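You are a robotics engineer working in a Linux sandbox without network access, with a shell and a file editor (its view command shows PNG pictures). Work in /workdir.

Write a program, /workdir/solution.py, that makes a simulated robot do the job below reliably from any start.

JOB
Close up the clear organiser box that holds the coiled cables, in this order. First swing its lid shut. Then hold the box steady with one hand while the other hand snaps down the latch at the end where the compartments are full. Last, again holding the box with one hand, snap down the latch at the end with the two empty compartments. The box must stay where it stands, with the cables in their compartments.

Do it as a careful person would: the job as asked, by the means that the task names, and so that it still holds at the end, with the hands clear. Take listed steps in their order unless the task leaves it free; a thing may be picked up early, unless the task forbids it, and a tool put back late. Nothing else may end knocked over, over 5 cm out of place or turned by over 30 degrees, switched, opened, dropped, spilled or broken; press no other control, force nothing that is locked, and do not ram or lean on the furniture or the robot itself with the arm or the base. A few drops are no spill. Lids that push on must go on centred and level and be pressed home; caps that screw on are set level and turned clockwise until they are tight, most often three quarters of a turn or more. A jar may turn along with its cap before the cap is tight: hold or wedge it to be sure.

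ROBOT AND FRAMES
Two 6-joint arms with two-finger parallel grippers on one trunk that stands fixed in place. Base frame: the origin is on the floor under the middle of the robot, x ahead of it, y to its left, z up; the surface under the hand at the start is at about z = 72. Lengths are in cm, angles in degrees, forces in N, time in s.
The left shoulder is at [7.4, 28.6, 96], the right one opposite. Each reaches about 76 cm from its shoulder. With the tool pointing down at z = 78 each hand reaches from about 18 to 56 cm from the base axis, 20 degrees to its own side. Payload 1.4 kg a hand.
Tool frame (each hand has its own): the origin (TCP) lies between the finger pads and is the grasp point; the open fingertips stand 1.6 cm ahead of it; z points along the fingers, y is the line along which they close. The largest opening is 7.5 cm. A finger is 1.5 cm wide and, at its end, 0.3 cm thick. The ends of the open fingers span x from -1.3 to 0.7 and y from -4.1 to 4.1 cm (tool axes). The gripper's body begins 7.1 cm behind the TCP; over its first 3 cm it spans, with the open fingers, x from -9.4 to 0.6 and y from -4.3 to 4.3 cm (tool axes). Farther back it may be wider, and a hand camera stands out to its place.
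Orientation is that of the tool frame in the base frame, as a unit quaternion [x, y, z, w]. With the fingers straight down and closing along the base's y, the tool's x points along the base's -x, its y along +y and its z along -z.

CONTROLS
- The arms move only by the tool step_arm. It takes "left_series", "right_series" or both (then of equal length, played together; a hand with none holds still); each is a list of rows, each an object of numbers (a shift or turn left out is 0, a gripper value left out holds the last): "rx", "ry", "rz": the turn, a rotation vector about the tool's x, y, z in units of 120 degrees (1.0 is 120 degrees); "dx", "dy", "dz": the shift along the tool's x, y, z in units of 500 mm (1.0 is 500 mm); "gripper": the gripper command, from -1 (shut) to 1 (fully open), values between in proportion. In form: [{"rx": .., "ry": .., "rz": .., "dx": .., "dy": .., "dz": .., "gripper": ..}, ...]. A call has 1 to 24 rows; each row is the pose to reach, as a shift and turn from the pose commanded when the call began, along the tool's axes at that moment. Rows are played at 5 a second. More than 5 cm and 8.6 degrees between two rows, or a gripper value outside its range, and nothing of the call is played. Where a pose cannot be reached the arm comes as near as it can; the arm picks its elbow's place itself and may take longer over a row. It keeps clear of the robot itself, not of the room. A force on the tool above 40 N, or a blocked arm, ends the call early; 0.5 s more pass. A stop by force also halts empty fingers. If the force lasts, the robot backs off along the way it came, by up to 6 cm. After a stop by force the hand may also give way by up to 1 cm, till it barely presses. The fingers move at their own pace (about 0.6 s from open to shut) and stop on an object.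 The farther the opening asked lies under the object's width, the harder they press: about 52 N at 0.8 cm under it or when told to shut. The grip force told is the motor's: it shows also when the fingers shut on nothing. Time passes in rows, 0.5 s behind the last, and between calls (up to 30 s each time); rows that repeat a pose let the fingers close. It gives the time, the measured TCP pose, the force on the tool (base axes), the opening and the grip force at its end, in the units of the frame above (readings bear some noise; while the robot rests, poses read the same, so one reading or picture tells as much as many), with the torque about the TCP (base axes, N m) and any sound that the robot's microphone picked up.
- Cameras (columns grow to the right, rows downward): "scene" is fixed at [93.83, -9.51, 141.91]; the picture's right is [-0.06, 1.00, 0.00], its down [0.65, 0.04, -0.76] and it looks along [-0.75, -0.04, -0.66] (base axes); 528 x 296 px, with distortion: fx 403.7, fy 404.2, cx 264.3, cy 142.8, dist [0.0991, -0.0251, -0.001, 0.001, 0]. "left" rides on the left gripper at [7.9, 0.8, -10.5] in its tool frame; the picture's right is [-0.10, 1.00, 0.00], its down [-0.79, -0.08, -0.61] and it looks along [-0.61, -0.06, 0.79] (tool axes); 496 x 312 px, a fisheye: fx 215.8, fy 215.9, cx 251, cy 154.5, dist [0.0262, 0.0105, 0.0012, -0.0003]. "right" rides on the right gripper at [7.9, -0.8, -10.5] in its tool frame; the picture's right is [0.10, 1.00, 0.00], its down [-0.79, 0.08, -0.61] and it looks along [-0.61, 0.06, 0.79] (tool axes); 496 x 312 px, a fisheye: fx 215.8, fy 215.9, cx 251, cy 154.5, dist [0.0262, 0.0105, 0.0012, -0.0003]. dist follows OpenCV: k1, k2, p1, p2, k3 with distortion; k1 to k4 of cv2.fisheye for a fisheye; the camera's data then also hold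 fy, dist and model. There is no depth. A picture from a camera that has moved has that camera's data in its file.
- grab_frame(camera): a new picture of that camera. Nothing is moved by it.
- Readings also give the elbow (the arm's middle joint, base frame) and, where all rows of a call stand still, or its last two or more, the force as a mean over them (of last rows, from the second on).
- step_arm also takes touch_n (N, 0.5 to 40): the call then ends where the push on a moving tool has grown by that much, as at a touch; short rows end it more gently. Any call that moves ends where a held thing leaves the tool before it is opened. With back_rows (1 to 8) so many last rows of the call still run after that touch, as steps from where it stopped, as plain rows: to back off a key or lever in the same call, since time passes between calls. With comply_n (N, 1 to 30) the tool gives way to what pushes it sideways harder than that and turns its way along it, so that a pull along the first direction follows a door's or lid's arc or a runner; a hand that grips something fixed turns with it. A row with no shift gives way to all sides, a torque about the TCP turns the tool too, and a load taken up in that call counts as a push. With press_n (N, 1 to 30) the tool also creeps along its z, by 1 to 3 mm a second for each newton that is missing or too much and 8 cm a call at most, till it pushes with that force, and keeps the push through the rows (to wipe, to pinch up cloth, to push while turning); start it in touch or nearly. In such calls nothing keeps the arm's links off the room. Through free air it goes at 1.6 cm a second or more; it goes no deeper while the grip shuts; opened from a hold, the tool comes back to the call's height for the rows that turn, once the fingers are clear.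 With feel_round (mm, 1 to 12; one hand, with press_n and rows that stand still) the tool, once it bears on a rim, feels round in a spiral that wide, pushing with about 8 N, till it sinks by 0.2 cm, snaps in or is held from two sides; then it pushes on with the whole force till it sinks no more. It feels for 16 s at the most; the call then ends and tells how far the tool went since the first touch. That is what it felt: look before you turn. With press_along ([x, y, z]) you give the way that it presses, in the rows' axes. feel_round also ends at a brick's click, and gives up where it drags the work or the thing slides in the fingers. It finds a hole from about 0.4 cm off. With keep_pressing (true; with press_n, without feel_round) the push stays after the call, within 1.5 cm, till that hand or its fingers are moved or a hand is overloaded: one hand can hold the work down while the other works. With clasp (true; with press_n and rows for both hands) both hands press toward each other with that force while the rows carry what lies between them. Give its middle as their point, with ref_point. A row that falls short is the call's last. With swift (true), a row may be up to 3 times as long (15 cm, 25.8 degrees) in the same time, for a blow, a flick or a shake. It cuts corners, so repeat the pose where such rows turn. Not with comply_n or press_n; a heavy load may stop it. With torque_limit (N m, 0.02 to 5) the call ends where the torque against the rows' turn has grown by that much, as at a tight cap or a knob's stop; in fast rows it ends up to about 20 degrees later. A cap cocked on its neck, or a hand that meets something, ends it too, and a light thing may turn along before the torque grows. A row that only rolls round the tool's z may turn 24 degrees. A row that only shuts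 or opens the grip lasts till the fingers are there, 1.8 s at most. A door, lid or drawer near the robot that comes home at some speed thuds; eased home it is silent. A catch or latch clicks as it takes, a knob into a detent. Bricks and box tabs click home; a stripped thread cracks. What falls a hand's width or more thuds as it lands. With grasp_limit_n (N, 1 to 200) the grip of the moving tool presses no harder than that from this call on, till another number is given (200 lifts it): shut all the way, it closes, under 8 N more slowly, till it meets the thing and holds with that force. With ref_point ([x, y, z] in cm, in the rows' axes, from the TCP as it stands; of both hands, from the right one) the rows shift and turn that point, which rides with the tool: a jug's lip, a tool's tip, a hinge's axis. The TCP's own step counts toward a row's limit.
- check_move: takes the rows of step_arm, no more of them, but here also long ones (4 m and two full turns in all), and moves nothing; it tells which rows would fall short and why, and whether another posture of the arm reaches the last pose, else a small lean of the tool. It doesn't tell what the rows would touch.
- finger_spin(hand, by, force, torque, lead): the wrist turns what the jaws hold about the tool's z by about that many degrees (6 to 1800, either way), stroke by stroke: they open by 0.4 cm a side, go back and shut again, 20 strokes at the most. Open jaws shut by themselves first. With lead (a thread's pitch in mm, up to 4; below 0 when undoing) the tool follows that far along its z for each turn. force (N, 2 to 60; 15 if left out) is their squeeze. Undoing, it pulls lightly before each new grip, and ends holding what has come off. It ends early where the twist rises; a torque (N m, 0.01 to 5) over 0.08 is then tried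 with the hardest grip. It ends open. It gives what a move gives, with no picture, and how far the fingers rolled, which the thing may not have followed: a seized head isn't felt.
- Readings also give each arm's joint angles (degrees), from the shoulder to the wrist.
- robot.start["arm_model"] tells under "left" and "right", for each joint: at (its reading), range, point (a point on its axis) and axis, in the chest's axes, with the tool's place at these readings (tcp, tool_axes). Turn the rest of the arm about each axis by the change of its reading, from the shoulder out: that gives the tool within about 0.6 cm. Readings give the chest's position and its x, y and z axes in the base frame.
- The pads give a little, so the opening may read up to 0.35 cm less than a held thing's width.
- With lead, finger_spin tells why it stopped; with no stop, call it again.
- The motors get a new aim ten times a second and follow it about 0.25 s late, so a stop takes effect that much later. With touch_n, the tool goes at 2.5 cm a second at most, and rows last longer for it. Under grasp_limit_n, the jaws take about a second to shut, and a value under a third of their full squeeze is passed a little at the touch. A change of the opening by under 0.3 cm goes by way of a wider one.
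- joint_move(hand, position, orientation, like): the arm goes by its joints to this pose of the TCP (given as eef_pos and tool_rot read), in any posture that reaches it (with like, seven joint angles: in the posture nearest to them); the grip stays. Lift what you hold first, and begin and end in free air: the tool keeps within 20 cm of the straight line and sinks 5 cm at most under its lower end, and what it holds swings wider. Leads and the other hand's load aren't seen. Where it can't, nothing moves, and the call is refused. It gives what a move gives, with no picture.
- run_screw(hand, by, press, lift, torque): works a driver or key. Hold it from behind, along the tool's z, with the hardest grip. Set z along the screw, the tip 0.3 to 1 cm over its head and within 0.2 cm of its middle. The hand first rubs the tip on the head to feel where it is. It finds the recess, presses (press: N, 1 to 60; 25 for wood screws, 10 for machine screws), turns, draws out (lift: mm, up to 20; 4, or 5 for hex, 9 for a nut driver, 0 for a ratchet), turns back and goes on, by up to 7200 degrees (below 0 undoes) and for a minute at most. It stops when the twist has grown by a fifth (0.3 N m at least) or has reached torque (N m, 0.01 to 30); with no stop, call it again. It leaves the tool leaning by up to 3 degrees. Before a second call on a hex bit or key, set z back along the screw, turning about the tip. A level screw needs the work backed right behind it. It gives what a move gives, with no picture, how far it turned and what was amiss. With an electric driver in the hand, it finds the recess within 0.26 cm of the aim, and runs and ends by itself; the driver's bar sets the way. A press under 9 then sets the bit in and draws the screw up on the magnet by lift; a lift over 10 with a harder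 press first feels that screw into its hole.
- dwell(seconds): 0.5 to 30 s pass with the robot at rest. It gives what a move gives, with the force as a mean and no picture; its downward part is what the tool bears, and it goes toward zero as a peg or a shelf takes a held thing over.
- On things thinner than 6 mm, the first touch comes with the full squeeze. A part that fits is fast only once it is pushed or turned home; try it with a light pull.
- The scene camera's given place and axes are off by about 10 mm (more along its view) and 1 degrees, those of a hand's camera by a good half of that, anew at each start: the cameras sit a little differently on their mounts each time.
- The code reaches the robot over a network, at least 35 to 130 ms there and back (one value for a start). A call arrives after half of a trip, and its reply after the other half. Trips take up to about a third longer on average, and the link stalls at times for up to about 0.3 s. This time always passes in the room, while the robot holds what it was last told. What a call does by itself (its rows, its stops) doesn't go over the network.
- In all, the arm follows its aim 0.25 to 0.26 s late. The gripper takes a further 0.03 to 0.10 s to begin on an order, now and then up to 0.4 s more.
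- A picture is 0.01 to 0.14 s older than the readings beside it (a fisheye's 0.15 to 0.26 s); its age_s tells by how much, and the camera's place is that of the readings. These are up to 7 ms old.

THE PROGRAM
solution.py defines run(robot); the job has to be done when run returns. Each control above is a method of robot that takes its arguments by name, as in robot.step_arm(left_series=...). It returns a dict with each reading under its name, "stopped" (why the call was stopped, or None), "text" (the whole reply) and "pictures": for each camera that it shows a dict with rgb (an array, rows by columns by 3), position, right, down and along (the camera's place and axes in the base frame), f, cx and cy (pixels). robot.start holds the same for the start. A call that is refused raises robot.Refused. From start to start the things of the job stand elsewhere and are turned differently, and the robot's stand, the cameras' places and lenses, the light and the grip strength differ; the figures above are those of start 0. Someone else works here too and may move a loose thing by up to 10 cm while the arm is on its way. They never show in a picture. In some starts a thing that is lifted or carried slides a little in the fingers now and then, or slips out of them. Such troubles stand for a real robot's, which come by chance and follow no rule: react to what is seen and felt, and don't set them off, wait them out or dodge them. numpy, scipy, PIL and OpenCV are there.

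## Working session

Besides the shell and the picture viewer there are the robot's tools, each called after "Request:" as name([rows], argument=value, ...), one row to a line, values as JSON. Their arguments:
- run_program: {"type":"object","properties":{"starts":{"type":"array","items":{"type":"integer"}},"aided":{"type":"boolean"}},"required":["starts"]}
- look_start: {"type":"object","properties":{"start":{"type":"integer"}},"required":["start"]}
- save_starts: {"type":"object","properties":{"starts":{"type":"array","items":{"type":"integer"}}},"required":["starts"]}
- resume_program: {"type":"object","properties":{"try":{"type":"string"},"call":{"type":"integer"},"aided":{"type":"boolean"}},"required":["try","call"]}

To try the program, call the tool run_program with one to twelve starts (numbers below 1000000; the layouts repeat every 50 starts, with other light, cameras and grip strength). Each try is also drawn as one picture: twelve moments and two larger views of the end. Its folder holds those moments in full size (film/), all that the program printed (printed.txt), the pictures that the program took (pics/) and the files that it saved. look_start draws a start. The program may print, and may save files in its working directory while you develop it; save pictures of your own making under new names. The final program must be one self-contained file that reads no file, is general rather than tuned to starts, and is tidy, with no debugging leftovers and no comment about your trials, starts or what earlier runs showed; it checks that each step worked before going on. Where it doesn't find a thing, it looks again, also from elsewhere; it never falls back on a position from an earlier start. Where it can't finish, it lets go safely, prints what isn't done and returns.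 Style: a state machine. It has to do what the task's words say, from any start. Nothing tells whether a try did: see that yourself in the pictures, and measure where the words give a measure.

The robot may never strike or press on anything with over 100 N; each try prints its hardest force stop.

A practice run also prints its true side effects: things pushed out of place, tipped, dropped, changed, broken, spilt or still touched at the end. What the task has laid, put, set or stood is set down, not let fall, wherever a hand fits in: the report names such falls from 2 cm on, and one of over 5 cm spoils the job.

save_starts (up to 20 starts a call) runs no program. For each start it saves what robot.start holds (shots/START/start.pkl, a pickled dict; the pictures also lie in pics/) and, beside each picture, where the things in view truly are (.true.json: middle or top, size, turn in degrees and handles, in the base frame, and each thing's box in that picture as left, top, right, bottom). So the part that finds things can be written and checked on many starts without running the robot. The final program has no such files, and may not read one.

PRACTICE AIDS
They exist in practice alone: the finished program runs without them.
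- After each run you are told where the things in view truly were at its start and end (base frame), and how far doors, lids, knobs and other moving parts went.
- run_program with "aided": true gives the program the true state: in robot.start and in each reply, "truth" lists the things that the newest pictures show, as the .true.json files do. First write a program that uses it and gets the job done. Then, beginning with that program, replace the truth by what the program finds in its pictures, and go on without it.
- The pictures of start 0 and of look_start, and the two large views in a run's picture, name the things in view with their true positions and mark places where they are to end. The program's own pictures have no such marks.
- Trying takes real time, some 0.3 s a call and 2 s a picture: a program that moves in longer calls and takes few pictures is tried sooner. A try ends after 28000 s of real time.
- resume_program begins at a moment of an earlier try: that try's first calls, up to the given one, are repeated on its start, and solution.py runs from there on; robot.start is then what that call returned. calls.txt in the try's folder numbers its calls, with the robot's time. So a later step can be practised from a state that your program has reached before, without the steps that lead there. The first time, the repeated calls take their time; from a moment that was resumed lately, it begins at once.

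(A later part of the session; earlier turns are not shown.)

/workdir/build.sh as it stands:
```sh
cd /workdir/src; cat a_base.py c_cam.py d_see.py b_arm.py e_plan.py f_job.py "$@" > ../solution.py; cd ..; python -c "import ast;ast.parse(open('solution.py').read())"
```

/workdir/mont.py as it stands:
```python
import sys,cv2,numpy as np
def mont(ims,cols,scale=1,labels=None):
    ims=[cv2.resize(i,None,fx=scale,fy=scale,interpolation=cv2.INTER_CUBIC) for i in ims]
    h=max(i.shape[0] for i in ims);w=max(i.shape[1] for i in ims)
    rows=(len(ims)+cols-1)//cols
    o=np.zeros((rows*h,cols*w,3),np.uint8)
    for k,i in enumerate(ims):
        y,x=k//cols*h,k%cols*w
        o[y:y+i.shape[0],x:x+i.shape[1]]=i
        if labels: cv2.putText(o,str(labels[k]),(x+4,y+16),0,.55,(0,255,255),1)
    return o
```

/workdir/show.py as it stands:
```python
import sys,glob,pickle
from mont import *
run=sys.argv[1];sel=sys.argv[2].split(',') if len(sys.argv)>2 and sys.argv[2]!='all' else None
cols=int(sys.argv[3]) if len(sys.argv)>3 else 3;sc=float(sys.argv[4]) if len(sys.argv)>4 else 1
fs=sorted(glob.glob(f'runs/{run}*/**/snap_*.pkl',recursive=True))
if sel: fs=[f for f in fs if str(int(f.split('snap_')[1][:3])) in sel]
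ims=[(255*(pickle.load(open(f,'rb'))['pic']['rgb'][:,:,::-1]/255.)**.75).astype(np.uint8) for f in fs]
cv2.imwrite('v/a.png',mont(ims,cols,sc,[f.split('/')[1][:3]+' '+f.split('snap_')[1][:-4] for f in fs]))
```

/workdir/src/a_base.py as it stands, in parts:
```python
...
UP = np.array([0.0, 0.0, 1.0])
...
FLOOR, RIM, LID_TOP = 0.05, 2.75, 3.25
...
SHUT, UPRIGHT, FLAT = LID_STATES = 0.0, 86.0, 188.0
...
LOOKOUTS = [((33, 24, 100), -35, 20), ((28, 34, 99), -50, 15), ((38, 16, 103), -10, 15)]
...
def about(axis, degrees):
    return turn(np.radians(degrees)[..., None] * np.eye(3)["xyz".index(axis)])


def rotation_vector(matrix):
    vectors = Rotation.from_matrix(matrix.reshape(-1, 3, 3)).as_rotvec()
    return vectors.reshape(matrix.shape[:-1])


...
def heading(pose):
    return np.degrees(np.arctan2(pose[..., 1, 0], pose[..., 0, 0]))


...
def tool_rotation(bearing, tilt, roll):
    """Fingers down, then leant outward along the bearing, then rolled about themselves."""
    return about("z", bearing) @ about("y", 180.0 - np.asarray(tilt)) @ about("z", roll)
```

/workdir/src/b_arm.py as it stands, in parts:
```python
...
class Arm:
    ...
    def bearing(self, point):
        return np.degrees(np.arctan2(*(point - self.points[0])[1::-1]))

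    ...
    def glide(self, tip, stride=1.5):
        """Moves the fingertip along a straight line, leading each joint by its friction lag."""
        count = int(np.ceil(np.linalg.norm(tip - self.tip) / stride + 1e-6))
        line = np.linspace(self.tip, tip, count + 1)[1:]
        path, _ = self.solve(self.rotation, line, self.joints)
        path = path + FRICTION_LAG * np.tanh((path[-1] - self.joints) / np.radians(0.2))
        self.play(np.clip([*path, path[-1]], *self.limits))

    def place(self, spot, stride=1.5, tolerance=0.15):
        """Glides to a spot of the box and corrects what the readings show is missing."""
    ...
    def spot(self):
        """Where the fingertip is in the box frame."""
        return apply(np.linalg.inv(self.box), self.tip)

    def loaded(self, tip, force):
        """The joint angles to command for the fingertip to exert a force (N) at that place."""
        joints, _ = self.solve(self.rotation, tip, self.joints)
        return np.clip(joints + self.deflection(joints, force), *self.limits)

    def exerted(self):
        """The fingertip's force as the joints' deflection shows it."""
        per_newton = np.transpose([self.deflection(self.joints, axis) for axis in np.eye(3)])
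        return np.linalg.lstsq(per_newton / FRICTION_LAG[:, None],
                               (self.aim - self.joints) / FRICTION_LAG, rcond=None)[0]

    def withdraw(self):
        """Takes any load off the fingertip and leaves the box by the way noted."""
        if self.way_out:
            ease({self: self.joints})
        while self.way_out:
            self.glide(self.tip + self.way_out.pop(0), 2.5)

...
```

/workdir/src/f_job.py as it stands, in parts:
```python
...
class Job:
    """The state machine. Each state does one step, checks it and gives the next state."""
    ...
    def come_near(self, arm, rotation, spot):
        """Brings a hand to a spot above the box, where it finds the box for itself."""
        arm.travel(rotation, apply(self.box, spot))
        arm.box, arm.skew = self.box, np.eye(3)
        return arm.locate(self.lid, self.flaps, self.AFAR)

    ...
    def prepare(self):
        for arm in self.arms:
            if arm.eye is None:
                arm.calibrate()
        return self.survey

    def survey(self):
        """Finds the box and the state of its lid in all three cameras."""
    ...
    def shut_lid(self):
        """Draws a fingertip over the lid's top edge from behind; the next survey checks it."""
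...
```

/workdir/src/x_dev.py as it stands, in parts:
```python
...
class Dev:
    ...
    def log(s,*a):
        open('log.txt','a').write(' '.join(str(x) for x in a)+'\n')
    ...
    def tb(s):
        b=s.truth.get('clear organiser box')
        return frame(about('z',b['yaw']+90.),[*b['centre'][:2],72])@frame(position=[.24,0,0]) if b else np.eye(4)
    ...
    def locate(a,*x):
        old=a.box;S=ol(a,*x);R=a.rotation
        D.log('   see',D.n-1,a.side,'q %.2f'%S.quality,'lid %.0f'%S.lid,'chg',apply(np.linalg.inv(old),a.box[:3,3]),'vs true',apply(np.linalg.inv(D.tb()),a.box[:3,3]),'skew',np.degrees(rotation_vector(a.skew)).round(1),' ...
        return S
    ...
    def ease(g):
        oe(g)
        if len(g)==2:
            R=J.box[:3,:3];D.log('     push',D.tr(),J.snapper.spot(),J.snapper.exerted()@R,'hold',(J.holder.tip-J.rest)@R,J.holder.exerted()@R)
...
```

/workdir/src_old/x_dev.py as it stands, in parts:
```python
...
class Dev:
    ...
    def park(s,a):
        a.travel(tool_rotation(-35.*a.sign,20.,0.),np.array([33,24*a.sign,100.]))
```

```bash
cd /workdir; cut -c1-190 runs/015_start0/log.txt | tail -n +121 | awk '!/push/ || NR%2==0' ; echo; cut -c1-190 runs/015_start7/log.txt | head -60; python show.py 015_start0 15,23,31,44 2 1.5
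```

```text
== approach_latch 344.6 [-0.0, 0.0, 87.8] d[1.27 1.74] -12
== hold_box 351.6 [-0.0, 0.0, 87.8] d[1.76 1.46] -12 [1.   3.   3.25] [1.82 2.82 3.79] [-2.16  0.84 -7.36]
   see 42 right q 0.36 lid -0 chg [ 0.49 -0.2   0.02] vs true [-0.72  1.09  0.01] skew [ 4.2 -0.5 -4.9] tilt 40
   see 43 right q 0.39 lid -0 chg [0.02 0.06 0.11] vs true [-0.7   1.15  0.12] skew [ 4.  -0.4 -5.1] tilt 40
      step_arm 364.4 None ['heard: click']
== fold_flap 365.6 [-0.0, 0.0, 16.0] d[1.86 1.49] -12 [-7.59 -5.32  1.36]
     push [-0.0, 0.0, 15.6] d[2.23 1.28] -11 [-6.68 -5.99  1.35] [ 4.19  1.56 -3.14] hold [ 0.33 -0.1  -0.14] [-4.91  2.   -5.95]
     push [-0.0, 0.0, 15.4] d[2.6  1.07] -9 [-6.1  -6.34  1.37] [ 3.73  0.96 -1.23] hold [ 0.59 -0.24 -0.18] [-7.6   2.81 -5.05]
     push [-0.0, 0.0, 15.4] d[2.87 0.84] -7 [-5.64 -6.7   1.49] [ 4.93  1.53 -2.05] hold [ 0.77 -0.42 -0.17] [-10.53   3.75  -4.03]
     push [-0.0, 0.0, 16.0] d[2.99 0.77] -7 [-6.8  -5.67  1.28] [-1.33 -0.58  1.48] hold [ 0.9  -0.27 -0.14] [-8.4   3.51 -4.27]
== snap_flap 374.8 [-0.0, 0.0, 16.0] d[2.99 0.77] -7
   poor 44 0.24
   see 44 right q 0.35 lid -0 chg [ 1.83 -1.23  0.05] vs true [-0.12  0.44  0.17] skew [ 3.2 -0.2 -1. ] tilt 40
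!! the latch is not surely snapped
== check_latch 388.9 [-0.0, 0.0, 16.0] d[2.99 0.77] -7 {1: 0.0, -1: np.float64(16.0)} 2
== prepare 388.9 [-0.0, 0.0, 16.0] d[2.99 0.77] -7
   survey [ 49.7 -12. ] -22 q0.38 l0.15 f-0.00 | [ 51.2 -16.5] -23 q0.42 l0.28 f0.07 | [ 49.6 -17.5] -22 q0.47 l0.27 f0.27 |
== survey 393.4 [-0.0, 0.0, 16.0] d[2.99 0.77] -7 [ 49.82 -16.92] -21.9 true [ 50.22 -15.19] -22.0 lid 0.0 full 3.43
   see 48 right q 0.37 lid -0 chg [-0.5   2.22  0.16] vs true [-0.23  0.46  0.16] skew [ 3.6 -0.2 -1.9] tilt 40
   see 49 left q 0.38 lid -0 chg [ 0.24 -0.77  0.05] vs true [ 0.01 -0.31  0.05] skew [0.1 0.2 1.3] tilt 50
== approach_latch 414.5 [-0.0, 0.0, 16.0] d[2.99 0.77] -7
== hold_box 421.7 [-0.0, 0.0, 16.0] d[2.99 0.77] -7 [1.   3.   3.25] [2.81 2.83 3.74] [-3.66  1.71 -7.75]
   see 50 right q 0.36 lid -0 chg [-0.01 -0.02 -0.  ] vs true [-0.23  0.45  0.16] skew [ 3.5 -0.2 -2.1] tilt 40
   see 51 right q 0.41 lid -0 chg [-0.06  0.14 -0.01] vs true [-0.29  0.59  0.15] skew [ 3.5 -0.1 -1.8] tilt 40
== fold_flap 431.0 [-0.0, 0.0, 16.0] d[2.99 0.77] -7 [-7.63 -5.44  1.32]
     push [-0.0, 0.0, 15.5] d[3.21 0.73] -6 [-6.99 -5.83  1.37] [ 5.38  2.69 -5.41] hold [ 0.81  0.12 -0.22] [-3.58  1.71 -7.95]
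     push [-0.0, 0.0, 15.5] d[3.46 0.6 ] -4 [-6.58 -6.23  1.38] [ 6.5   3.1  -5.09] hold [ 0.92 -0.01 -0.23] [-5.14  2.46 -7.45]
     push [-0.0, 0.0, 15.4] d[3.92 0.42] -2 [-5.88 -6.73  1.57] [ 6.38  2.9  -4.45] hold [ 0.76 -0.21 -0.22] [-4.95  2.12 -8.04]
     push [-0.0, 0.0, 16.0] d[4.04 0.35] -2 [-6.81 -5.58  1.48] [-0.11  0.19 -1.11] hold [ 0.97 -0.09 -0.2 ] [-4.22  2.33 -7.96]
== snap_flap 438.9 [-0.0, 0.0, 16.0] d[4.04 0.35] -2
   see 52 right q 0.34 lid -0 chg [ 1.3  -0.75  0.24] vs true [-0.08  0.14  0.39] skew [ 2.6 -0.   0.2] tilt 40
== check_latch 450.3 [-0.0, 0.0, 16.0] d[4.04 0.35] -2 {1: 0.0, -1: 0.0} 2
END 452.4 [-0.0, 0.0, 16.0] d[4.04 0.35] -2

== prepare 18.5 [86.1, None, None] d[ 0. -0.] 0
   survey [36.3 10.1] -19 q0.39 l0.27 f0.14 | [40.8  8.1] -16 q0.49 l0.32 f0.30 | [41.7  7.2] -16 q0.53 l0.48 f0.28 |
== survey 22.1 [86.1, None, None] d[ 0. -0.] 0 [41.26  7.55] -15.8 true [40.93  8.54] -15.0 lid 86.0 full 0.72
   see 7 right q 0.36 lid 86 chg [-0.44  0.32  1.04] vs true [ 0.14 -0.55  1.04] skew [ 0.9 -0.8 -0.1] tilt 30
      step_arm 49.2 None ['heard: thud']
== shut_lid 49.2 [-0.0, None, 88.0] d[ 0. -0.] 0
   survey [35.9 10.4] -19 q0.38 l0.34 f0.09 | [40.7  7.8] -15 q0.42 l0.29 f0.13 | [41.6  7.7] -16 q0.42 l0.28 f0.13 |
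== survey 55.8 [-0.0, None, 88.0] d[ 0. -0.] 0 [40.74  8.02] -16.0 true [40.93  8.54] -15.0 lid 0.0 full 1.07
   see 11 left q 0.47 lid -0 chg [ 0.78  1.32 -2.88] vs true [ 0.76  0.76 -2.88] skew [ 6.   4.7 -2.3] tilt 30
   see 12 right q 0.29 lid -0 chg [-0.53 -0.6  -0.03] vs true [ 0.22  0.17 -0.03] skew [0.9 1.4 0.8] tilt 20
== approach_latch 77.1 [-0.0, 88.0, 88.0] d[ 0. -0.] 0
== hold_box 82.5 [-0.0, 88.0, 88.0] d[-0.03  0.1 ] 0 [3.2  1.5  3.25] [3.06 1.29 3.67] [-0.02 -0.03 -8.75]
   see 13 left q 0.42 lid -0 chg [0.07 0.04 0.02] vs true [ 0.86  0.7  -2.86] skew [ 6.1  5.1 -2.4] tilt 30
   see 14 left q 0.42 lid -0 chg [ 0.05 -0.22 -0.19] vs true [ 0.9   0.47 -3.06] skew [ 5.9  5.6 -2.3] tilt 30
      step_arm 95.9 None ['heard: click, click']
== fold_flap 95.9 [-0.0, 0.0, 88.0] d[-0.03  0.1 ] 0 [-7.5   5.47  1.12]
     push [-0.0, -0.0, 87.9] d[0.07 0.12] 0 [-7.03  5.44  1.08] [ 2.12 -0.03 -0.03] hold [-0.07  0.   -0.09] [-0.16 -0.26 -8.56]
     push [-0.0, -0.0, 87.9] d[0.07 0.12] 0 [-7.01  5.44  1.06] [ 2.83 -0.07  0.46] hold [-0.06  0.01 -0.09] [-0.15 -0.24 -8.59]
     push [-0.0, -0.0, 87.9] d[0.07 0.12] 0 [-6.98  5.44  1.05] [ 3.48 -0.13  1.03] hold [-0.1   0.03 -0.11] [-0.47 -0.07 -8.76]
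     push [-0.0, -0.0, 87.9] d[0.07 0.12] 0 [-6.94  5.42  1.04] [ 4.39 -0.23  1.04] hold [-0.23  0.11 -0.08] [-1.3  -0.97 -8.  ]
     push [-0.0, -0.0, 87.9] d[0.07 0.12] 0 [-6.9   5.43  1.03] [ 4.13 -0.09  2.6 ] hold [-0.27  0.14 -0.08] [-1.72 -0.87 -8.1 ]
     push [-0.0, -0.0, 87.9] d[0.07 0.12] 0 [-6.88  5.45  1.07] [ 5.11 -0.09  2.31] hold [-0.26  0.13 -0.09] [-2.35 -1.09 -7.89]
     push [-0.0, -0.0, 87.9] d[0.17 0.15] 0 [-6.86  5.46  1.06] [ 6.35 -0.22  1.57] hold [-0.28  0.16 -0.08] [-3.09 -1.8  -7.35]
     push [-0.0, -0.0, 87.9] d[0.17 0.15] 0 [-6.79  5.52  1.05] [ 6.83 -0.43  2.45] hold [-0.26  0.18 -0.1 ] [-3.79 -2.19 -6.97]
     push [-0.0, -0.0, 87.9] d[0.14 0.24] 0 [-6.75  5.54  1.05] [ 7.77 -0.56  2.8 ] hold [-0.28  0.24 -0.1 ] [-4.43 -2.5  -6.73]
     push [-0.0, -0.0, 87.9] d[0.24 0.27] -1 [-6.69  5.59  1.08] [ 8.33 -0.56  2.25] hold [-0.27  0.27 -0.1 ] [-4.63 -1.95 -7.26]
     push [0.1, -0.0, 87.9] d[0.24 0.27] -1 [-6.59  5.68  1.1 ] [ 9.33 -0.92  2.26] hold [-0.21  0.29 -0.1 ] [-4.86 -1.36 -7.86]
     push [-0.0, -0.0, 87.9] d[0.33 0.29] -1 [-6.54  5.71  1.08] [ 9.39 -0.9   3.27] hold [-0.19  0.33 -0.1 ] [-5.72 -2.04 -7.25]
     push [-0.0, -0.0, 87.9] d[0.31 0.39] -1 [-6.5   5.74  1.1 ] [ 9.99 -0.94  3.88] hold [-0.19  0.34 -0.11] [-6.23 -2.19 -7.16]
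     push [-0.0, 0.0, 87.9] d[0.31 0.39] -1 [-6.97  5.66  1.39] [ 0.26 -0.16 -0.34] hold [ 0.19  0.2  -0.05] [-1.07 -1.93 -7.4 ]
== snap_flap 110.3 [-0.0, 0.0, 87.9] d[0.31 0.39] -1
   see 15 left q 0.43 lid -0 chg [0.31 0.36 0.08] vs true [ 0.88  0.55 -2.98] skew [ 6.5  5.5 -3.1] tilt 30
== check_latch 120.9 [-0.0, 0.0, 87.9] d[0.31 0.39] -1 {1: 0.0, -1: 88.0} 2
   see 16 right q 0.31 lid -0 chg [-0.61  1.35 -0.39] vs true [ 0.27  1.91 -0.39] skew [-0.9 -0.8 -1.6] tilt 45
   see 17 left q 0.47 lid 0 chg [-0.4  -0.6  -0.67] vs true [-0.13  1.31 -0.67] skew [ 3.6  4.3 -3.3] tilt 10
== approach_latch 128.2 [-0.0, 0.0, 87.9] d[0.31 0.39] -1
== hold_box 134.2 [-0.0, 0.0, 87.9] d[0.31 0.39] -1 [ 3.2  -1.5   3.25] [ 3.   -1.36  3.66] [ 0.27 -0.12 -9.23]
   see 18 right q 0.29 lid -0 chg [ 0.    0.11 -0.03] vs true [ 0.27  2.02 -0.43] skew [-1.  -0.7 -1.8] tilt 45
   see 19 right q 0.31 lid 0 chg [-0.08  0.41  0.2 ] vs true [ 0.19  2.42 -0.23] skew [-0.8 -1.1 -1.7] tilt 45
== fold_flap 142.7 [-0.0, 0.0, 66.0] d[0.31 0.39] -1 [-7.65 -5.6   1.27]
     push [-0.0, 0.0, 52.0] d[0.43 0.32] -1 [-6.53 -5.81  1.51] [ 1.74 -0.12 -0.7 ] hold [0.02 0.08 0.  ] [-0.25  0.06 -8.63]
     push [-0.0, 0.0, 51.4] d[0.43 0.32] -1 [-6.46 -5.84  1.51] [ 2.66 -0.01 -0.94] hold [ 0.03  0.09 -0.01] [-0.27  0.06 -8.59]
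     push [-0.0, 0.0, 51.3] d[0.43 0.32] -1 [-6.42 -5.83  1.47] [ 3.53  0.03 -1.06] hold [ 0.02  0.01 -0.02] [-0.88  0.13 -8.5 ]
     push [-0.0, 0.0, 51.1] d[0.9  0.14] 1 [-5.93 -6.17  1.48] [ 2.86 -0.6   0.02] hold [ 0.45 -0.1  -0.06] [-3.28  0.56 -6.69]
     push [-0.0, 0.0, 50.9] d[1.02 0.07] 1 [-5.68 -6.42  1.41] [ 3.96  0.39 -1.19] hold [ 0.65 -0.14 -0.1 ] [-4.58  0.75 -5.91]
     push [-0.0, 0.0, 50.9] d[1.14 0.  ] 2 [-5.5  -6.51  1.38] [ 4.05 -0.15 -0.43] hold [ 0.72 -0.19 -0.1 ] [-5.11  0.8  -5.93]
     push [-0.0, 0.0, 50.9] d[1.14 0.  ] 2 [-6.87 -5.79  1.15] [-0.68 -0.03  0.59] hold [ 0.81 -0.12 -0.09] [-3.42  0.81 -5.66]
== snap_flap 150.3 [-0.0, 0.0, 50.9] d[1.14 0.  ] 2
   see 20 right q 0.32 lid 0 chg [ 1.07 -0.52 -0.12] vs true [ 0.55  2.25 -0.35] skew [-1.2 -1.3 -1. ] tilt 45
!! the latch is not surely snapped
== check_latch 160.6 [-0.0, 0.0, 50.9] d[1.14 0.  ] 2 {1: 0.0, -1: np.float64(26.0)} 0
== prepare 160.6 [-0.0, 0.0, 50.9] d[1.14 0.  ] 2
   survey [35.9  7.1] -16 q0.40 l0.25 f0.05 | [40.2  1.6] -15 q0.26 l0.14 f0.03 | [42.6  7.4] -14 q0.44 l0.29 f0.10 |
== survey 164.7 [-0.0, 0.0, 50.9] d[1.14 0.  ] 2 [41.63  7.22] -14.6 true [42.03  8.25] -13.0 lid 0.0 full 1.25
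   see 24 right q 0.42 lid -0 chg [0.19 0.98 0.29] vs true [ 0.05 -0.12  0.29] skew [-0.3 -0.7  0.3] tilt 35
   see 25 left q 0.45 lid 0 chg [ 0.03  1.55 -0.79] vs true [ 0.13  1.42 -0.79] skew [ 4.3  4.  -1.6] tilt 10
== approach_latch 189.0 [-0.0, 0.0, 50.9] d[1.14 0.  ] 2
== hold_box 195.0 [-0.0, 0.0, 50.9] d[1.14 0.  ] 2 [ 3.2  -1.5   3.25] [ 3.04 -1.37  3.75] [-0.07 -0.14 -8.93]
   see 26 right q 0.38 lid -0 chg [ 0.02  0.   -0.02] vs true [ 0.07 -0.12  0.27] skew [-0.4 -0.7  0.3] tilt 35
   see 27 right q 0.39 lid -0 chg [ 0.12  0.05 -0.1 ] vs true [ 0.19 -0.07  0.17] skew [-0.4 -0.7  0.1] tilt 35
```

View /workdir/v/a.png

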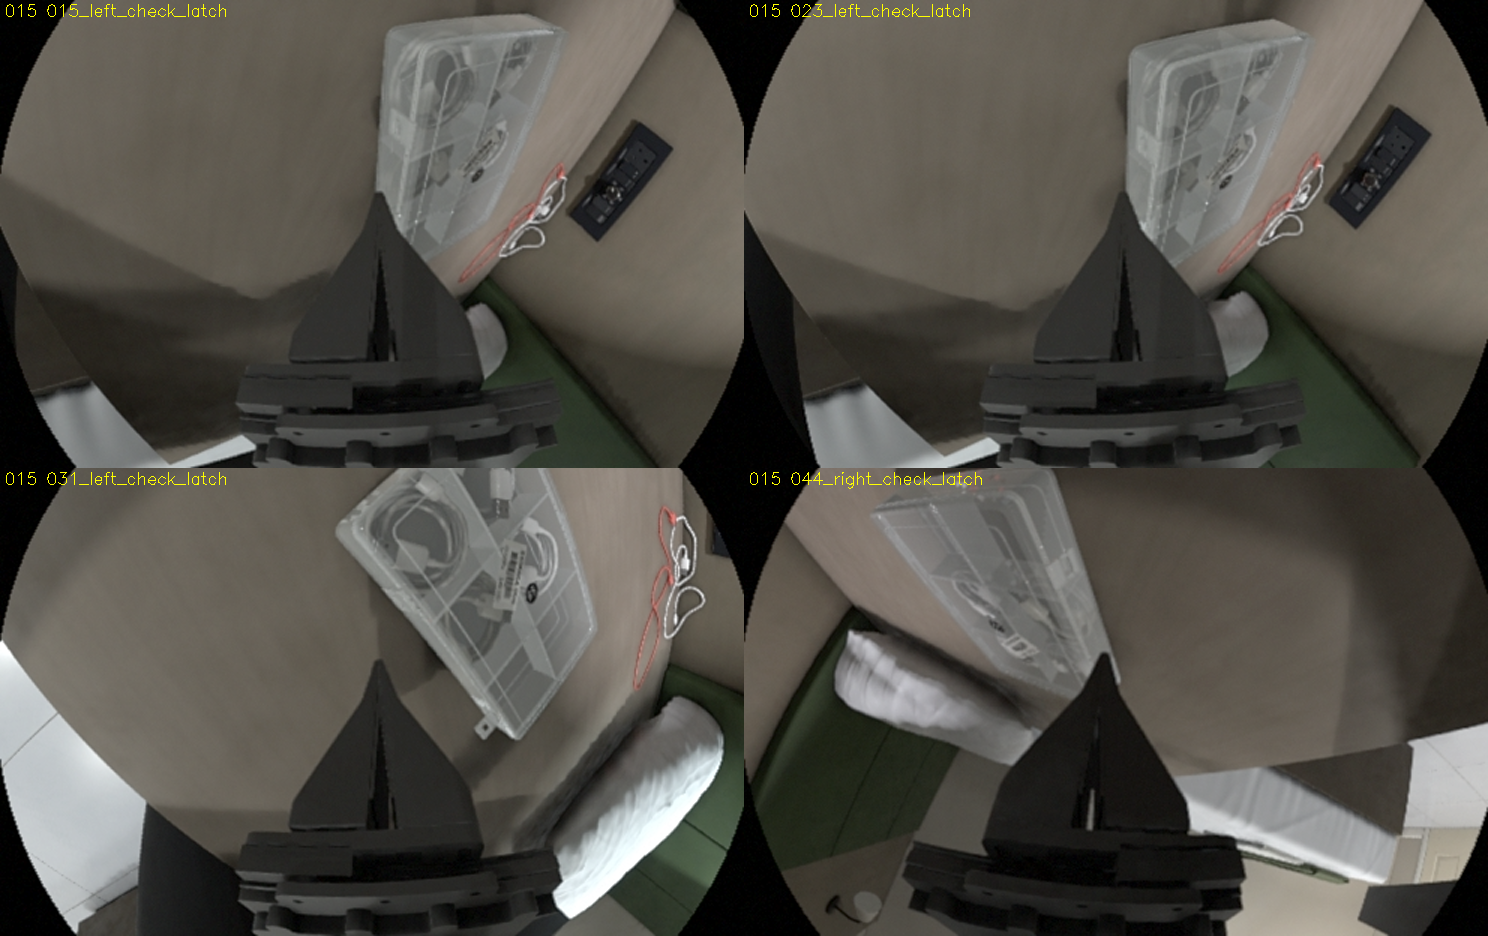

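```bash
cd /workdir; cut -c1-220 runs/014_start1/printed.txt | head -50; cat stiff.py | head -40; cut -c1-190 runs/015_start7/log.txt | tail -n +61 | grep -v survey | head -50
```

```text
    step_arm 3.7 None ['heard: thud']
s [-0.0, 88.0, 88.0] [47.4 16.2] -15.0
CASE 45 0 0 1 [ 18.27  32.26 128.91 -30.52  89.94   0.07] [-148.  -88.    2.  -88.    2. -118.  173.  118.  175.   88.  178.  118.]
10 [ 0.05  2.85  1.28  3.85 -0.01 -0.2 ] tcp 4.84 rot 8.0 [-2.9  1.1 12.1] [-0.09  0.07 -0.25] [48.9 15.7] 0.8
12 [ 0.04  3.44  1.51  4.68 -0.04 -0.19] tcp 5.8 rot 9.6 [-1.8  1.  13.1] [-0.11  0.07 -0.29] [48.9 15.7] 0.7
14 [-0.06  4.    1.85  5.26 -0.06 -0.15] tcp 6.75 rot 11.1 [-2.5  0.4 15.9] [-0.16  0.01 -0.35] [48.9 15.7] 0.8
16 [-0.03  4.51  1.75  6.81 -0.14 -0.18] tcp 7.67 rot 13.1 [-6.   2.2 17.1] [-0.16  0.06 -0.42] [48.9 15.7] 0.7
18 [ 0.08  5.09  2.04  7.5   0.05 -0.14] tcp 8.61 rot 14.6 [-4.5  2.2 19.2] [-0.18  0.1  -0.47] [48.9 15.7] 0.8
20 [0.13 5.66 2.24 8.43 0.1  0.01] tcp 9.57 rot 16.3 [-4.5 -0.3 20.8] [-0.18  0.14 -0.51] [48.9 15.6] 0.8
22 [-0.    6.16  2.42  9.24  0.   -0.08] tcp 10.41 rot 17.8 [-6.3  2.4 22.8] [-0.29  0.09 -0.64] [49.  15.6] 0.7
24 [ 0.16  6.68  2.52 10.37  0.05 -0.04] tcp 11.32 rot 19.6 [-8.7  1.9 25.7] [-0.27  0.21 -0.7 ] [49.  15.6] 0.9
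26 [ 0.    6.98  2.83 11.14 -0.   -0.05] tcp 12.1 rot 21.0 [-6.2  2.9 25.8] [-0.38  0.13 -0.93] [49.  15.6] 0.8
28 [-0.03  7.24  3.25 11.7   0.   -0.1 ] tcp 12.85 rot 22.2 [-7.7  2.6 27.5] [-0.48  0.13 -1.18] [49.  15.6] 0.8
30 [ 0.13  7.78  3.49 12.43  0.22 -0.04] tcp 13.72 rot 23.7 [-7.2  0.9 28. ] [-0.52  0.21 -1.27] [49.1 15.6] 0.7
32 [ 0.07  8.24  3.47 13.49  0.18 -0.08] tcp 14.43 rot 25.2 [-8.   1.6 32. ] [-0.69  0.23 -1.46] [49.1 15.6] 0.8
CASE 45 0 0 2 [ 18.35  34.75 123.21 -26.67  89.93  -0.07] [-148.  -88.    2.  -88.    2. -118.  173.  118.  175.   88.  178.  118.]
10 [0.08 3.19 1.37 3.38 0.02 0.06] tcp 5.06 rot 7.9 [-3.2  1.7 11.9] [-0.16  0.12 -0.23] [50.6 15.1] 1.0
12 [0.04 3.72 1.76 4.01 0.14 0.09] tcp 6.05 rot 9.5 [-3.8  1.8 14.4] [-0.19  0.06 -0.31] [50.6 15.1] 0.9
14 [0.11 4.32 1.91 5.06 0.26 0.13] tcp 7.07 rot 11.3 [-5.3  1.1 15.6] [-0.18  0.08 -0.35] [50.6 15.1] 1.0
16 [0.12 4.88 2.12 6.08 0.2  0.06] tcp 8.09 rot 13.1 [-4.3  1.5 16.4] [-0.16  0.1  -0.4 ] [50.6 15.1] 1.0
18 [0.04 5.45 2.29 7.09 0.26 0.08] tcp 9.07 rot 14.8 [-4.7  1.6 18.3] [-0.19  0.02 -0.46] [50.7 15.1] 0.9
20 [ 0.17  6.02  2.51  8.01  0.25 -0.02] tcp 10.05 rot 16.5 [-5.1  1.1 21.4] [-0.18  0.12 -0.53] [50.7 15.1] 1.0
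22 [0.13 6.58 2.91 8.46 0.28 0.05] tcp 10.98 rot 18.0 [-4.4  1.4 22. ] [-0.24  0.1  -0.62] [50.7 15.1] 0.9
24 [-0.01  6.85  3.07 10.3   0.2  -0.01] tcp 12.06 rot 20.2 [-6.3  2.  24.6] [-0.11 -0.04 -0.71] [51. 15.] 1.0
26 [-0.02  7.42  3.25 11.23  0.18  0.  ] tcp 13.01 rot 21.9 [-6.1  2.4 26.1] [-0.14 -0.03 -0.78] [51. 15.] 0.9
28 [-0.04  7.55  3.44 12.18  0.24  0.06] tcp 13.63 rot 23.2 [-6.2  1.6 26. ] [-0.32 -0.   -1.2 ] [51. 15.] 1.0
30 [-0.01  8.05  3.36 13.29  0.21 -0.02] tcp 14.37 rot 24.7 [-5.9  1.5 27.8] [-0.49  0.08 -1.41] [51.1 15. ] 1.0
32 [-0.02  8.56  3.61 14.19  0.3  -0.06] tcp 15.3 rot 26.4 [-6.1  2.5 30.4] [-0.53  0.06 -1.51] [51.1 15. ] 0.9
CASE 45 0 0 6 [ 18.28  37.32 117.73 -23.61  90.12   0.18] [-148.  -88.    2.  -88.    2. -118.  173.  118.  175.   88.  178.  118.]
10 [ 0.01  3.41  1.38  3.11 -0.05 -0.14] tcp 5.22 rot 7.9 [-4.   0.6 11.8] [-0.27  0.11 -0.28] [52.8 14.4] 1.8
12 [-0.11  3.92  1.71  4.11 -0.06 -0.23] tcp 6.32 rot 9.7 [-4.   1.3 13.6] [-0.24 -0.01 -0.34] [52.9 14.4] 1.7
14 [-0.16  4.54  1.88  5.1  -0.13 -0.26] tcp 7.36 rot 11.5 [-3.7  1.5 15.6] [-0.26 -0.03 -0.41] [52.9 14.4] 1.8
16 [-0.19  5.12  1.93  6.56 -0.05 -0.16] tcp 8.45 rot 13.6 [-2.7  2.1 15.5] [-0.22 -0.09 -0.45] [53.  14.4] 1.7
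18 [ 0.04  5.76  2.31  7.13  0.07 -0.1 ] tcp 9.5 rot 15.2 [-4.3  1.1 20.1] [-0.19  0.07 -0.5 ] [53.  14.3] 1.8
20 [-0.05  6.3   2.47  8.26 -0.06 -0.24] tcp 10.51 rot 17.0 [-7.   2.1 20.8] [-0.2   0.03 -0.59] [53.1 14.3] 1.8
22 [-0.06  6.77  2.92  9.07  0.07 -0.16] tcp 11.58 rot 18.8 [-5.6  1.8 21.8] [-0.16 -0.03 -0.68] [53.2 14.3] 1.7
24 [-0.08  7.35  2.97 10.37 -0.03 -0.24] tcp 12.59 rot 20.7 [-4.7  1.7 23.4] [-0.17 -0.02 -0.75] [53.3 14.3] 1.8
26 [-0.07  7.49  3.4  12.37  0.08 -0.22] tcp 13.88 rot 23.3 [-6.5  1.9 24.8] [ 0.17 -0.15 -0.79] [53.7 14.1] 1.8
    step_arm 89.1 stopped in row 6 (left hand): the arm was blocked (hand on something outside); the commanded pose is now the measured one []
stop at 28 pre [-0.07  8.18  3.86 12.8   0.08 -0.22] [ 18.23  47.18 120.28 -10.43  89.93  -0.1 ] 2.3
CASE 35 0 -35 1 [ 13.57  45.77  92.32  12.12  68.37 -34.27] [-148.  -88.    2.  -88.    2. -118.  173.  118.  175.   88.  178.  118.]
10 [ 0.01  3.69  1.45  1.1   1.89 -0.07] tcp 4.78 rot 6.5 [-4.1  1.3 11.2] [-0.42  0.2  -0.25] [53.9 14. ] 0.8
12 [-0.01  4.41  1.8   1.47  2.19 -0.18] tcp 5.79 rot 7.9 [ 1.2  0.  14. ] [-0.41  0.21 -0.27] [53.9 14. ] 0.8
14 [ 0.07  4.95  2.25  1.81  2.77 -0.13] tcp 6.74 rot 9.4 [ 0.5  0.4 15.7] [-0.41  0.24 -0.37] [53.9 14. ] 0.7
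16 [ 0.01  5.58  2.66  2.05  3.17 -0.16] tcp 7.68 rot 10.7 [-1.9  0.1 17.5] [-0.46  0.21 -0.44] [53.9 14. ] 0.8
18 [ 0.07  6.14  3.27  2.12  3.59 -0.12] tcp 8.65 rot 12.0 [-3.6  0.1 19.3] [-0.44  0.27 -0.5 ] [53.9 14. ] 0.7
20 [-0.01  6.86  3.43  2.8   3.98 -0.33] tcp 9.62 rot 13.6 [-4.3  2.3 21.2] [-0.47  0.2  -0.57] [53.9 14. ] 0.9
22 [ 0.08  7.5   3.76  3.22  4.34 -0.33] tcp 10.55 rot 15.0 [-1.3  0.2 24.3] [-0.45  0.31 -0.65] [53.9 14. ] 0.8
24 [-0.02  8.05  4.35  3.34  4.9  -0.49] tcp 11.51 rot 16.3 [-2.7  1.2 24.8] [-0.5   0.18 -0.71] [53.9 14. ] 0.7
26 [ 0.02  8.69  4.67  3.52  5.33 -0.4 ] tcp 12.35 rot 17.6 [-4.1  1.6 27.1] [-0.61  0.26 -0.83] [53.9 14. ] 0.8
from kin import *
import glob,sys
st=pickle.load(open('shots/0/start.pkl','rb'))
np.set_printoptions(precision=2,suppress=True,linewidth=200)
X=[];Y=[]
for f in glob.glob(f'runs/{sys.argv[1]}*/log.pkl'):
  for e in pickle.load(open(f,'rb')):
    h=e['h'];r=e['rep'];a=Arm(st,h)
    q=np.radians(np.array(r[h+'_joint angles'])[[0,1,3,4,5,6]])
    M=pose(Rot.from_quat(r[h+'_tool_rot']).as_matrix(),r[h+'_eef_pos'])
    qm,e1=a.ik(M,q);qc,e2=a.ik(e['cmd'],q)
    if e2>.05 or e['stopped']: continue
    F,P,A=a.fk(qm,True)
    J=np.vstack([np.cross(A,F[:3,3]-P).T/100,A.T])
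    tau=J.T@np.r_[r[h+'_wrist_force'],r[h+'_moment']]
    print(h,np.degrees(qm-q),np.degrees(qm-qc),tau)
    X.append(qm-qc);Y.append(tau)
X=np.array(X);Y=np.array(Y)
print([np.polyfit(X[:,i],Y[:,i],1) for i in range(6)])
== fold_flap 206.1 [-0.0, 0.0, 26.2] d[1.14 0.  ] 2 [-7.79 -5.79  1.04]
      step_arm 207.3 None ['heard: click']
     push [-0.0, 0.0, 15.7] d[ 1.36 -0.04] 2 [-6.96 -6.01  1.09] [ 3.09  1.37 -1.34] hold [0.17 0.06 0.  ] [-0.71  0.04 -8.38]
     push [-0.0, 0.0, 15.4] d[ 1.36 -0.04] 3 [-6.86 -6.06  1.08] [ 3.66  1.33 -1.26] hold [ 0.22  0.06 -0.01] [-0.93  0.1  -8.16]
     push [-0.0, 0.0, 15.6] d[ 1.48 -0.11] 3 [-6.62 -6.17  1.11] [ 3.47  1.   -0.48] hold [ 0.31 -0.07 -0.02] [-2.3   0.35 -7.35]
     push [-0.0, 0.0, 15.3] d[ 1.58 -0.08] 3 [-6.56 -6.2   1.1 ] [ 4.47  1.28 -0.9 ] hold [ 0.35 -0.03 -0.03] [-2.88  0.33 -7.25]
     push [-0.0, 0.0, 15.5] d[ 1.7  -0.15] 4 [-6.32 -6.35  1.08] [ 4.28  0.83 -0.36] hold [ 0.49 -0.13 -0.05] [-3.77  0.51 -6.92]
     push [-0.0, 0.0, 15.3] d[ 1.94 -0.29] 5 [-5.94 -6.6   1.08] [4.09 1.23 0.06] hold [ 0.76 -0.17 -0.08] [-5.44  0.75 -5.88]
      step_arm 213.1 None ['heard: click']
     push [-0.0, 0.0, -0.0] d[ 2.04 -0.26] 5 [-5.48 -6.68  1.1 ] [3.19 0.5  0.7 ] hold [ 0.8  -0.18 -0.09] [-6.16  0.87 -5.55]
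     push [-0.0, 0.0, 0.0] d[ 2.04 -0.26] 5 [-7.07 -5.97  0.87] [-0.47  0.15  0.39] hold [ 0.89 -0.11 -0.09] [-3.39  0.68 -6.  ]
== snap_flap 214.4 [-0.0, 0.0, 0.0] d[ 2.04 -0.26] 5
   see 28 right q 0.39 lid -0 chg [ 1.13 -0.72  0.05] vs true [ 0.38 -0.54  0.23] skew [-1.  -0.7  2.8] tilt 35
!! the latch is not surely snapped
== check_latch 224.7 [-0.0, 0.0, 0.0] d[ 2.04 -0.26] 5 {1: 0.0, -1: np.float64(0.0)} 0
== prepare 224.7 [-0.0, 0.0, 0.0] d[ 2.04 -0.26] 5
   see 32 right q 0.42 lid 0 chg [ 0.91 -1.04 -0.24] vs true [ 0.46 -0.95 -0.24] skew [ 2.8 -1.   2.2] tilt 35
   see 33 left q 0.46 lid -0 chg [-0.35  2.3  -0.55] vs true [ 0.14  1.36 -0.55] skew [ 4.1  3.9 -2. ] tilt 10
== approach_latch 249.2 [-0.0, 0.0, 0.0] d[ 2.04 -0.26] 5
== hold_box 255.0 [-0.0, 0.0, 0.0] d[ 2.07 -0.36] 5 [ 3.2  -1.5   3.25] [ 2.79 -1.44  3.53] [ 0.9  -0.33 -9.98]
   see 34 right q 0.39 lid -0 chg [ 0.05 -0.01 -0.02] vs true [ 0.49 -0.86 -0.27] skew [ 2.8 -1.   2.3] tilt 35
   see 35 right q 0.36 lid -0 chg [0.1  0.53 0.05] vs true [ 0.59 -0.33 -0.21] skew [ 1.7 -0.4  1.6] tilt 35
== fold_flap 264.5 [-0.0, 0.0, 0.0] d[ 2.07 -0.36] 5 [-7.7  -5.44  1.35]
     push [-0.0, 0.0, -0.0] d[ 2.16 -0.33] 6 [-7.04 -5.64  1.42] [ 4.01  1.33 -2.06] hold [ 0.02  0.   -0.01] [ 0.12 -0.07 -9.13]
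     push [-0.0, 0.0, -0.0] d[ 2.38 -0.37] 6 [-6.8  -5.79  1.39] [ 3.76  1.15 -1.38] hold [ 0.19 -0.05 -0.04] [-0.61  0.18 -8.44]
     push [-0.0, 0.0, -0.0] d[ 2.38 -0.37] 6 [-6.75 -5.81  1.37] [ 3.95  0.35 -1.27] hold [ 0.21 -0.07 -0.05] [-1.58  0.35 -7.88]
     push [-0.0, 0.0, -0.0] d[ 2.63 -0.51] 7 [-6.43 -6.02  1.36] [ 3.72  0.67 -0.53] hold [ 0.42 -0.15 -0.07] [-2.9   0.59 -7.19]
     push [-0.0, 0.0, -0.0] d[ 2.63 -0.5 ] 8 [-6.3  -6.09  1.35] [ 4.16  0.59 -0.52] hold [ 0.47 -0.13 -0.08] [-3.97  0.76 -6.52]
     push [-0.0, 0.0, -0.0] d[ 2.75 -0.58] 8 [-6.07 -6.25  1.35] [ 4.41  0.82 -0.43] hold [ 0.6  -0.27 -0.07] [-4.74  0.99 -6.42]
     push [-0.0, 0.0, -0.0] d[ 2.87 -0.64] 9 [-5.91 -6.36  1.35] [ 4.71  0.75 -0.37] hold [ 0.68 -0.31 -0.11] [-6.07  1.22 -5.55]
     push [-0.0, 0.0, -0.0] d[ 2.99 -0.71] 9 [-5.74 -6.48  1.34] [ 4.78  0.53 -0.05] hold [ 0.73 -0.39 -0.13] [-6.43  1.23 -5.75]
     push [-0.0, 0.0, -0.0] d[ 3.12 -0.78] 10 [-5.55 -6.6   1.39] [ 5.26  0.7  -0.23] hold [ 0.84 -0.41 -0.16] [-7.64  1.52 -4.93]
     push [-0.0, 0.0, 0.0] d[ 3.12 -0.78] 10 [-6.97 -5.86  1.11] [-0.31  0.67  0.18] hold [ 1.   -0.29 -0.15] [-4.07  1.32 -5.19]
== snap_flap 274.9 [-0.0, 0.0, 0.0] d[ 3.12 -0.78] 10
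   see 36 right q 0.41 lid -0 chg [ 1.12 -0.91  0.28] vs true [ 0.62 -0.81  0.07] skew [ 0.2 -0.6  4.4] tilt 35
== check_latch 285.2 [-0.0, 0.0, 0.0] d[ 3.12 -0.78] 10 {1: 0.0, -1: 0.0} 0
END 287.4 [-0.0, 0.0, 0.0] d[ 3.12 -0.78] 10
```

```bash
cd /workdir; cat > src/x_load.py <<'EOF'

def run(robot):
    D=Dev(robot);J=D.job=Job(D);L,R=J.arms
    J.prepare();s=J.survey()
    if J.lid==UPRIGHT: J.shut_lid();J.survey()
    near,far=(R,L) if J.box[1,3]<0 else (L,R)
    for a,tilt in((far,40.),(near,10.),(near,25.),(far,55.)):
        J.box=D.tb();hold=np.array([0,0,LID_TOP]);b=a.bearing(J.box[:3,3])
        try:
            J.come_near(a,tool_rotation(b,tilt,a.sign*45.),hold+6*UP)
            a.way_out=[6*UP];a.place(hold+1.5*UP,tolerance=.3)
            RT=about('z',b);b0=D.tb();t0=a.tip;j0=a.joints
            def st(tag,see=True):
                o=''
                if see:
                    D.state=tag;S=a.locate(SHUT,J.flaps,J.AGAIN);o=f'true tip in box {a.spot()@a.box[:3,:3].T@RT} skew {np.degrees(rotation_vector(a.skew))@RT} q{S.quality:.2f}'
                D.log(tag.ljust(6),'read',(a.tip-t0)@RT,'box',((D.tb()-b0)[:3,3]@RT)[:2],'%.0f'%(heading(D.tb())-heading(b0)),'F',np.array(D.rep.get(a.side+'_wrist_force',[0,0,0]))@RT if not see else '','ex',a.exerted()@RT,'dq',np.degrees(a.joints-j0).round(1),o)
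            D.log('CASE',a.side,tilt,np.degrees(a.joints));st('over')
            rest=a.tip-(a.spot()[2]-LID_TOP-.5)*UP
            a.glide(rest,.6);st('on')
            for f in(2,4,6,9,12):
                ease({a:a.loaded(rest,-f*UP)});st(f'z{f}')
            for ax,sg in((1,1),(0,-1)):
                rest2=a.tip
                for f in range(1,11):
                    ease({a:a.loaded(rest2,-12*UP+sg*f*RT[:,ax])});st(f'{"rt"[ax]}{f}',False)
                    if np.linalg.norm(a.tip-rest2)>1.8:break
                ease({a:a.loaded(a.tip,-12*UP)});st('relax')
        except Setback as e:D.log('!!',e)
        a.withdraw();a.park(LOOKOUTS[0])
EOF
sh build.sh x_dev.py x_load.py
```

```text
(no output)
```

Request:
run_program(starts=[0], aided=true)

```text
start 0: the program ran to its end; ended at 246 s after 208 calls; force stops 0; side effects: coil plug c was pushed out of place; picture: runs/016_start0/film.png
truly, at the start (base frame, cm): organiser box lid middle [53.7, -16.9, 81.3], turned to 86.3 degrees (shut 0.0, open 200.0); clear organiser box middle [46.9, -15.1, 73.3], turned -105.0 degrees; coiled ivory cable small plug middle [41.5, -14.5, 73.6], turned 160.0 degrees; coiled ivory cable wide plug middle [45.6, -15.2, 73.5], turned -172.0 degrees; coiled ivory cable middle [44.0, -14.1, 72.7]; back middle coiled white cable wide plug middle [48.7, -16.1, 73.4], turned 26.0 degrees; back middle coiled white cable middle [50.3, -16.2, 72.7]; front left coiled white cable wide plug middle [44.4, -7.4, 73.4], turned 17.0 degrees; back middle coiled white cable small plug middle [51.7, -14.3, 73.5], turned 29.0 degrees; front left coiled white cable middle [45.9, -8.1, 72.7]; back left coiled white cable wide plug middle [51.6, -11.0, 73.4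], turned 113.0 degrees; front left coiled white cable small plug middle [47.8, -6.5, 73.4], turned 17.0 degrees; back left coiled white cable small plug middle [50.7, -7.5, 73.5], turned 111.0 degrees; back left coiled white cable middle [52.1, -9.2, 72.7]; right bench drawer middle [24.5, -31.3, 59.3], slid to 0.0 (shut 0.0, open 36.0)
truly, at the end (base frame, cm): organiser box lid middle [49.0, -12.1, 75.3], turned to -0.0 degrees (shut 0.0, open 200.0); clear organiser box middle [48.8, -12.1, 73.3], turned -103.0 degrees; left organiser box latch middle [43.1, -5.0, 75.0], turned to 87.8 degrees (shut 0.0, open 110.0); right organiser box latch middle [40.5, -15.8, 75.0], turned to 87.8 degrees (shut 0.0, open 110.0); coiled ivory cable small plug middle [43.4, -11.8, 73.5], turned 162.0 degrees; coiled ivory cable wide plug middle [47.4, -12.3, 73.3], turned -167.0 degrees; coiled ivory cable middle [45.8, -11.3, 72.7]; back middle coiled white cable wide plug middle [50.7, -13.2, 73.4], turned 30.0 degrees; back middle coiled white cable middle [52.1, -13.1, 72.7]; front left coiled white cable wide plug middle [46.1, -4.8, 73.4], turned 23.0 degrees; front left coiled white cable middle [47.5, -5.2, 72.7]; back middle coiled white cable small plug middle [54.7, -11.6, 73.3], turned -2.0 degrees; back left coiled white cable wide plug middle [53.6, -7.7, 73.3], turned 123.0 degrees; front left coiled white cable small plug middle [50.2, -3.8, 73.4], turned -5.0 degrees; back left coiled white cable middle [53.8, -6.2, 72.7]; back left coiled white cable small plug middle [52.6, -3.5, 73.5], turned 92.0 degrees
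truly, parts that move: organiser box lid turns from 0 (shut) to 200 (open) degrees: 86.3 at the start, -0 to 86.3 on the way, -0 at the end; right bench drawer slides from 0 (shut) to 360 (open) mm: 0 at the start, 0 to 0 on the way, 0 at the end; right organiser box latch turns from 0 (shut) to 110 (open) degrees: 88 at the start, 87.8 to 88 on the way, 87.8 at the end; left bench drawer slides from 0 (shut) to 360 (open) mm: 0 at the start, 0 to 0 on the way, 0 at the end; left organiser box latch turns from 0 (shut) to 110 (open) degrees: 88 at the start, 87.8 to 88 on the way, 87.8 at the end
```

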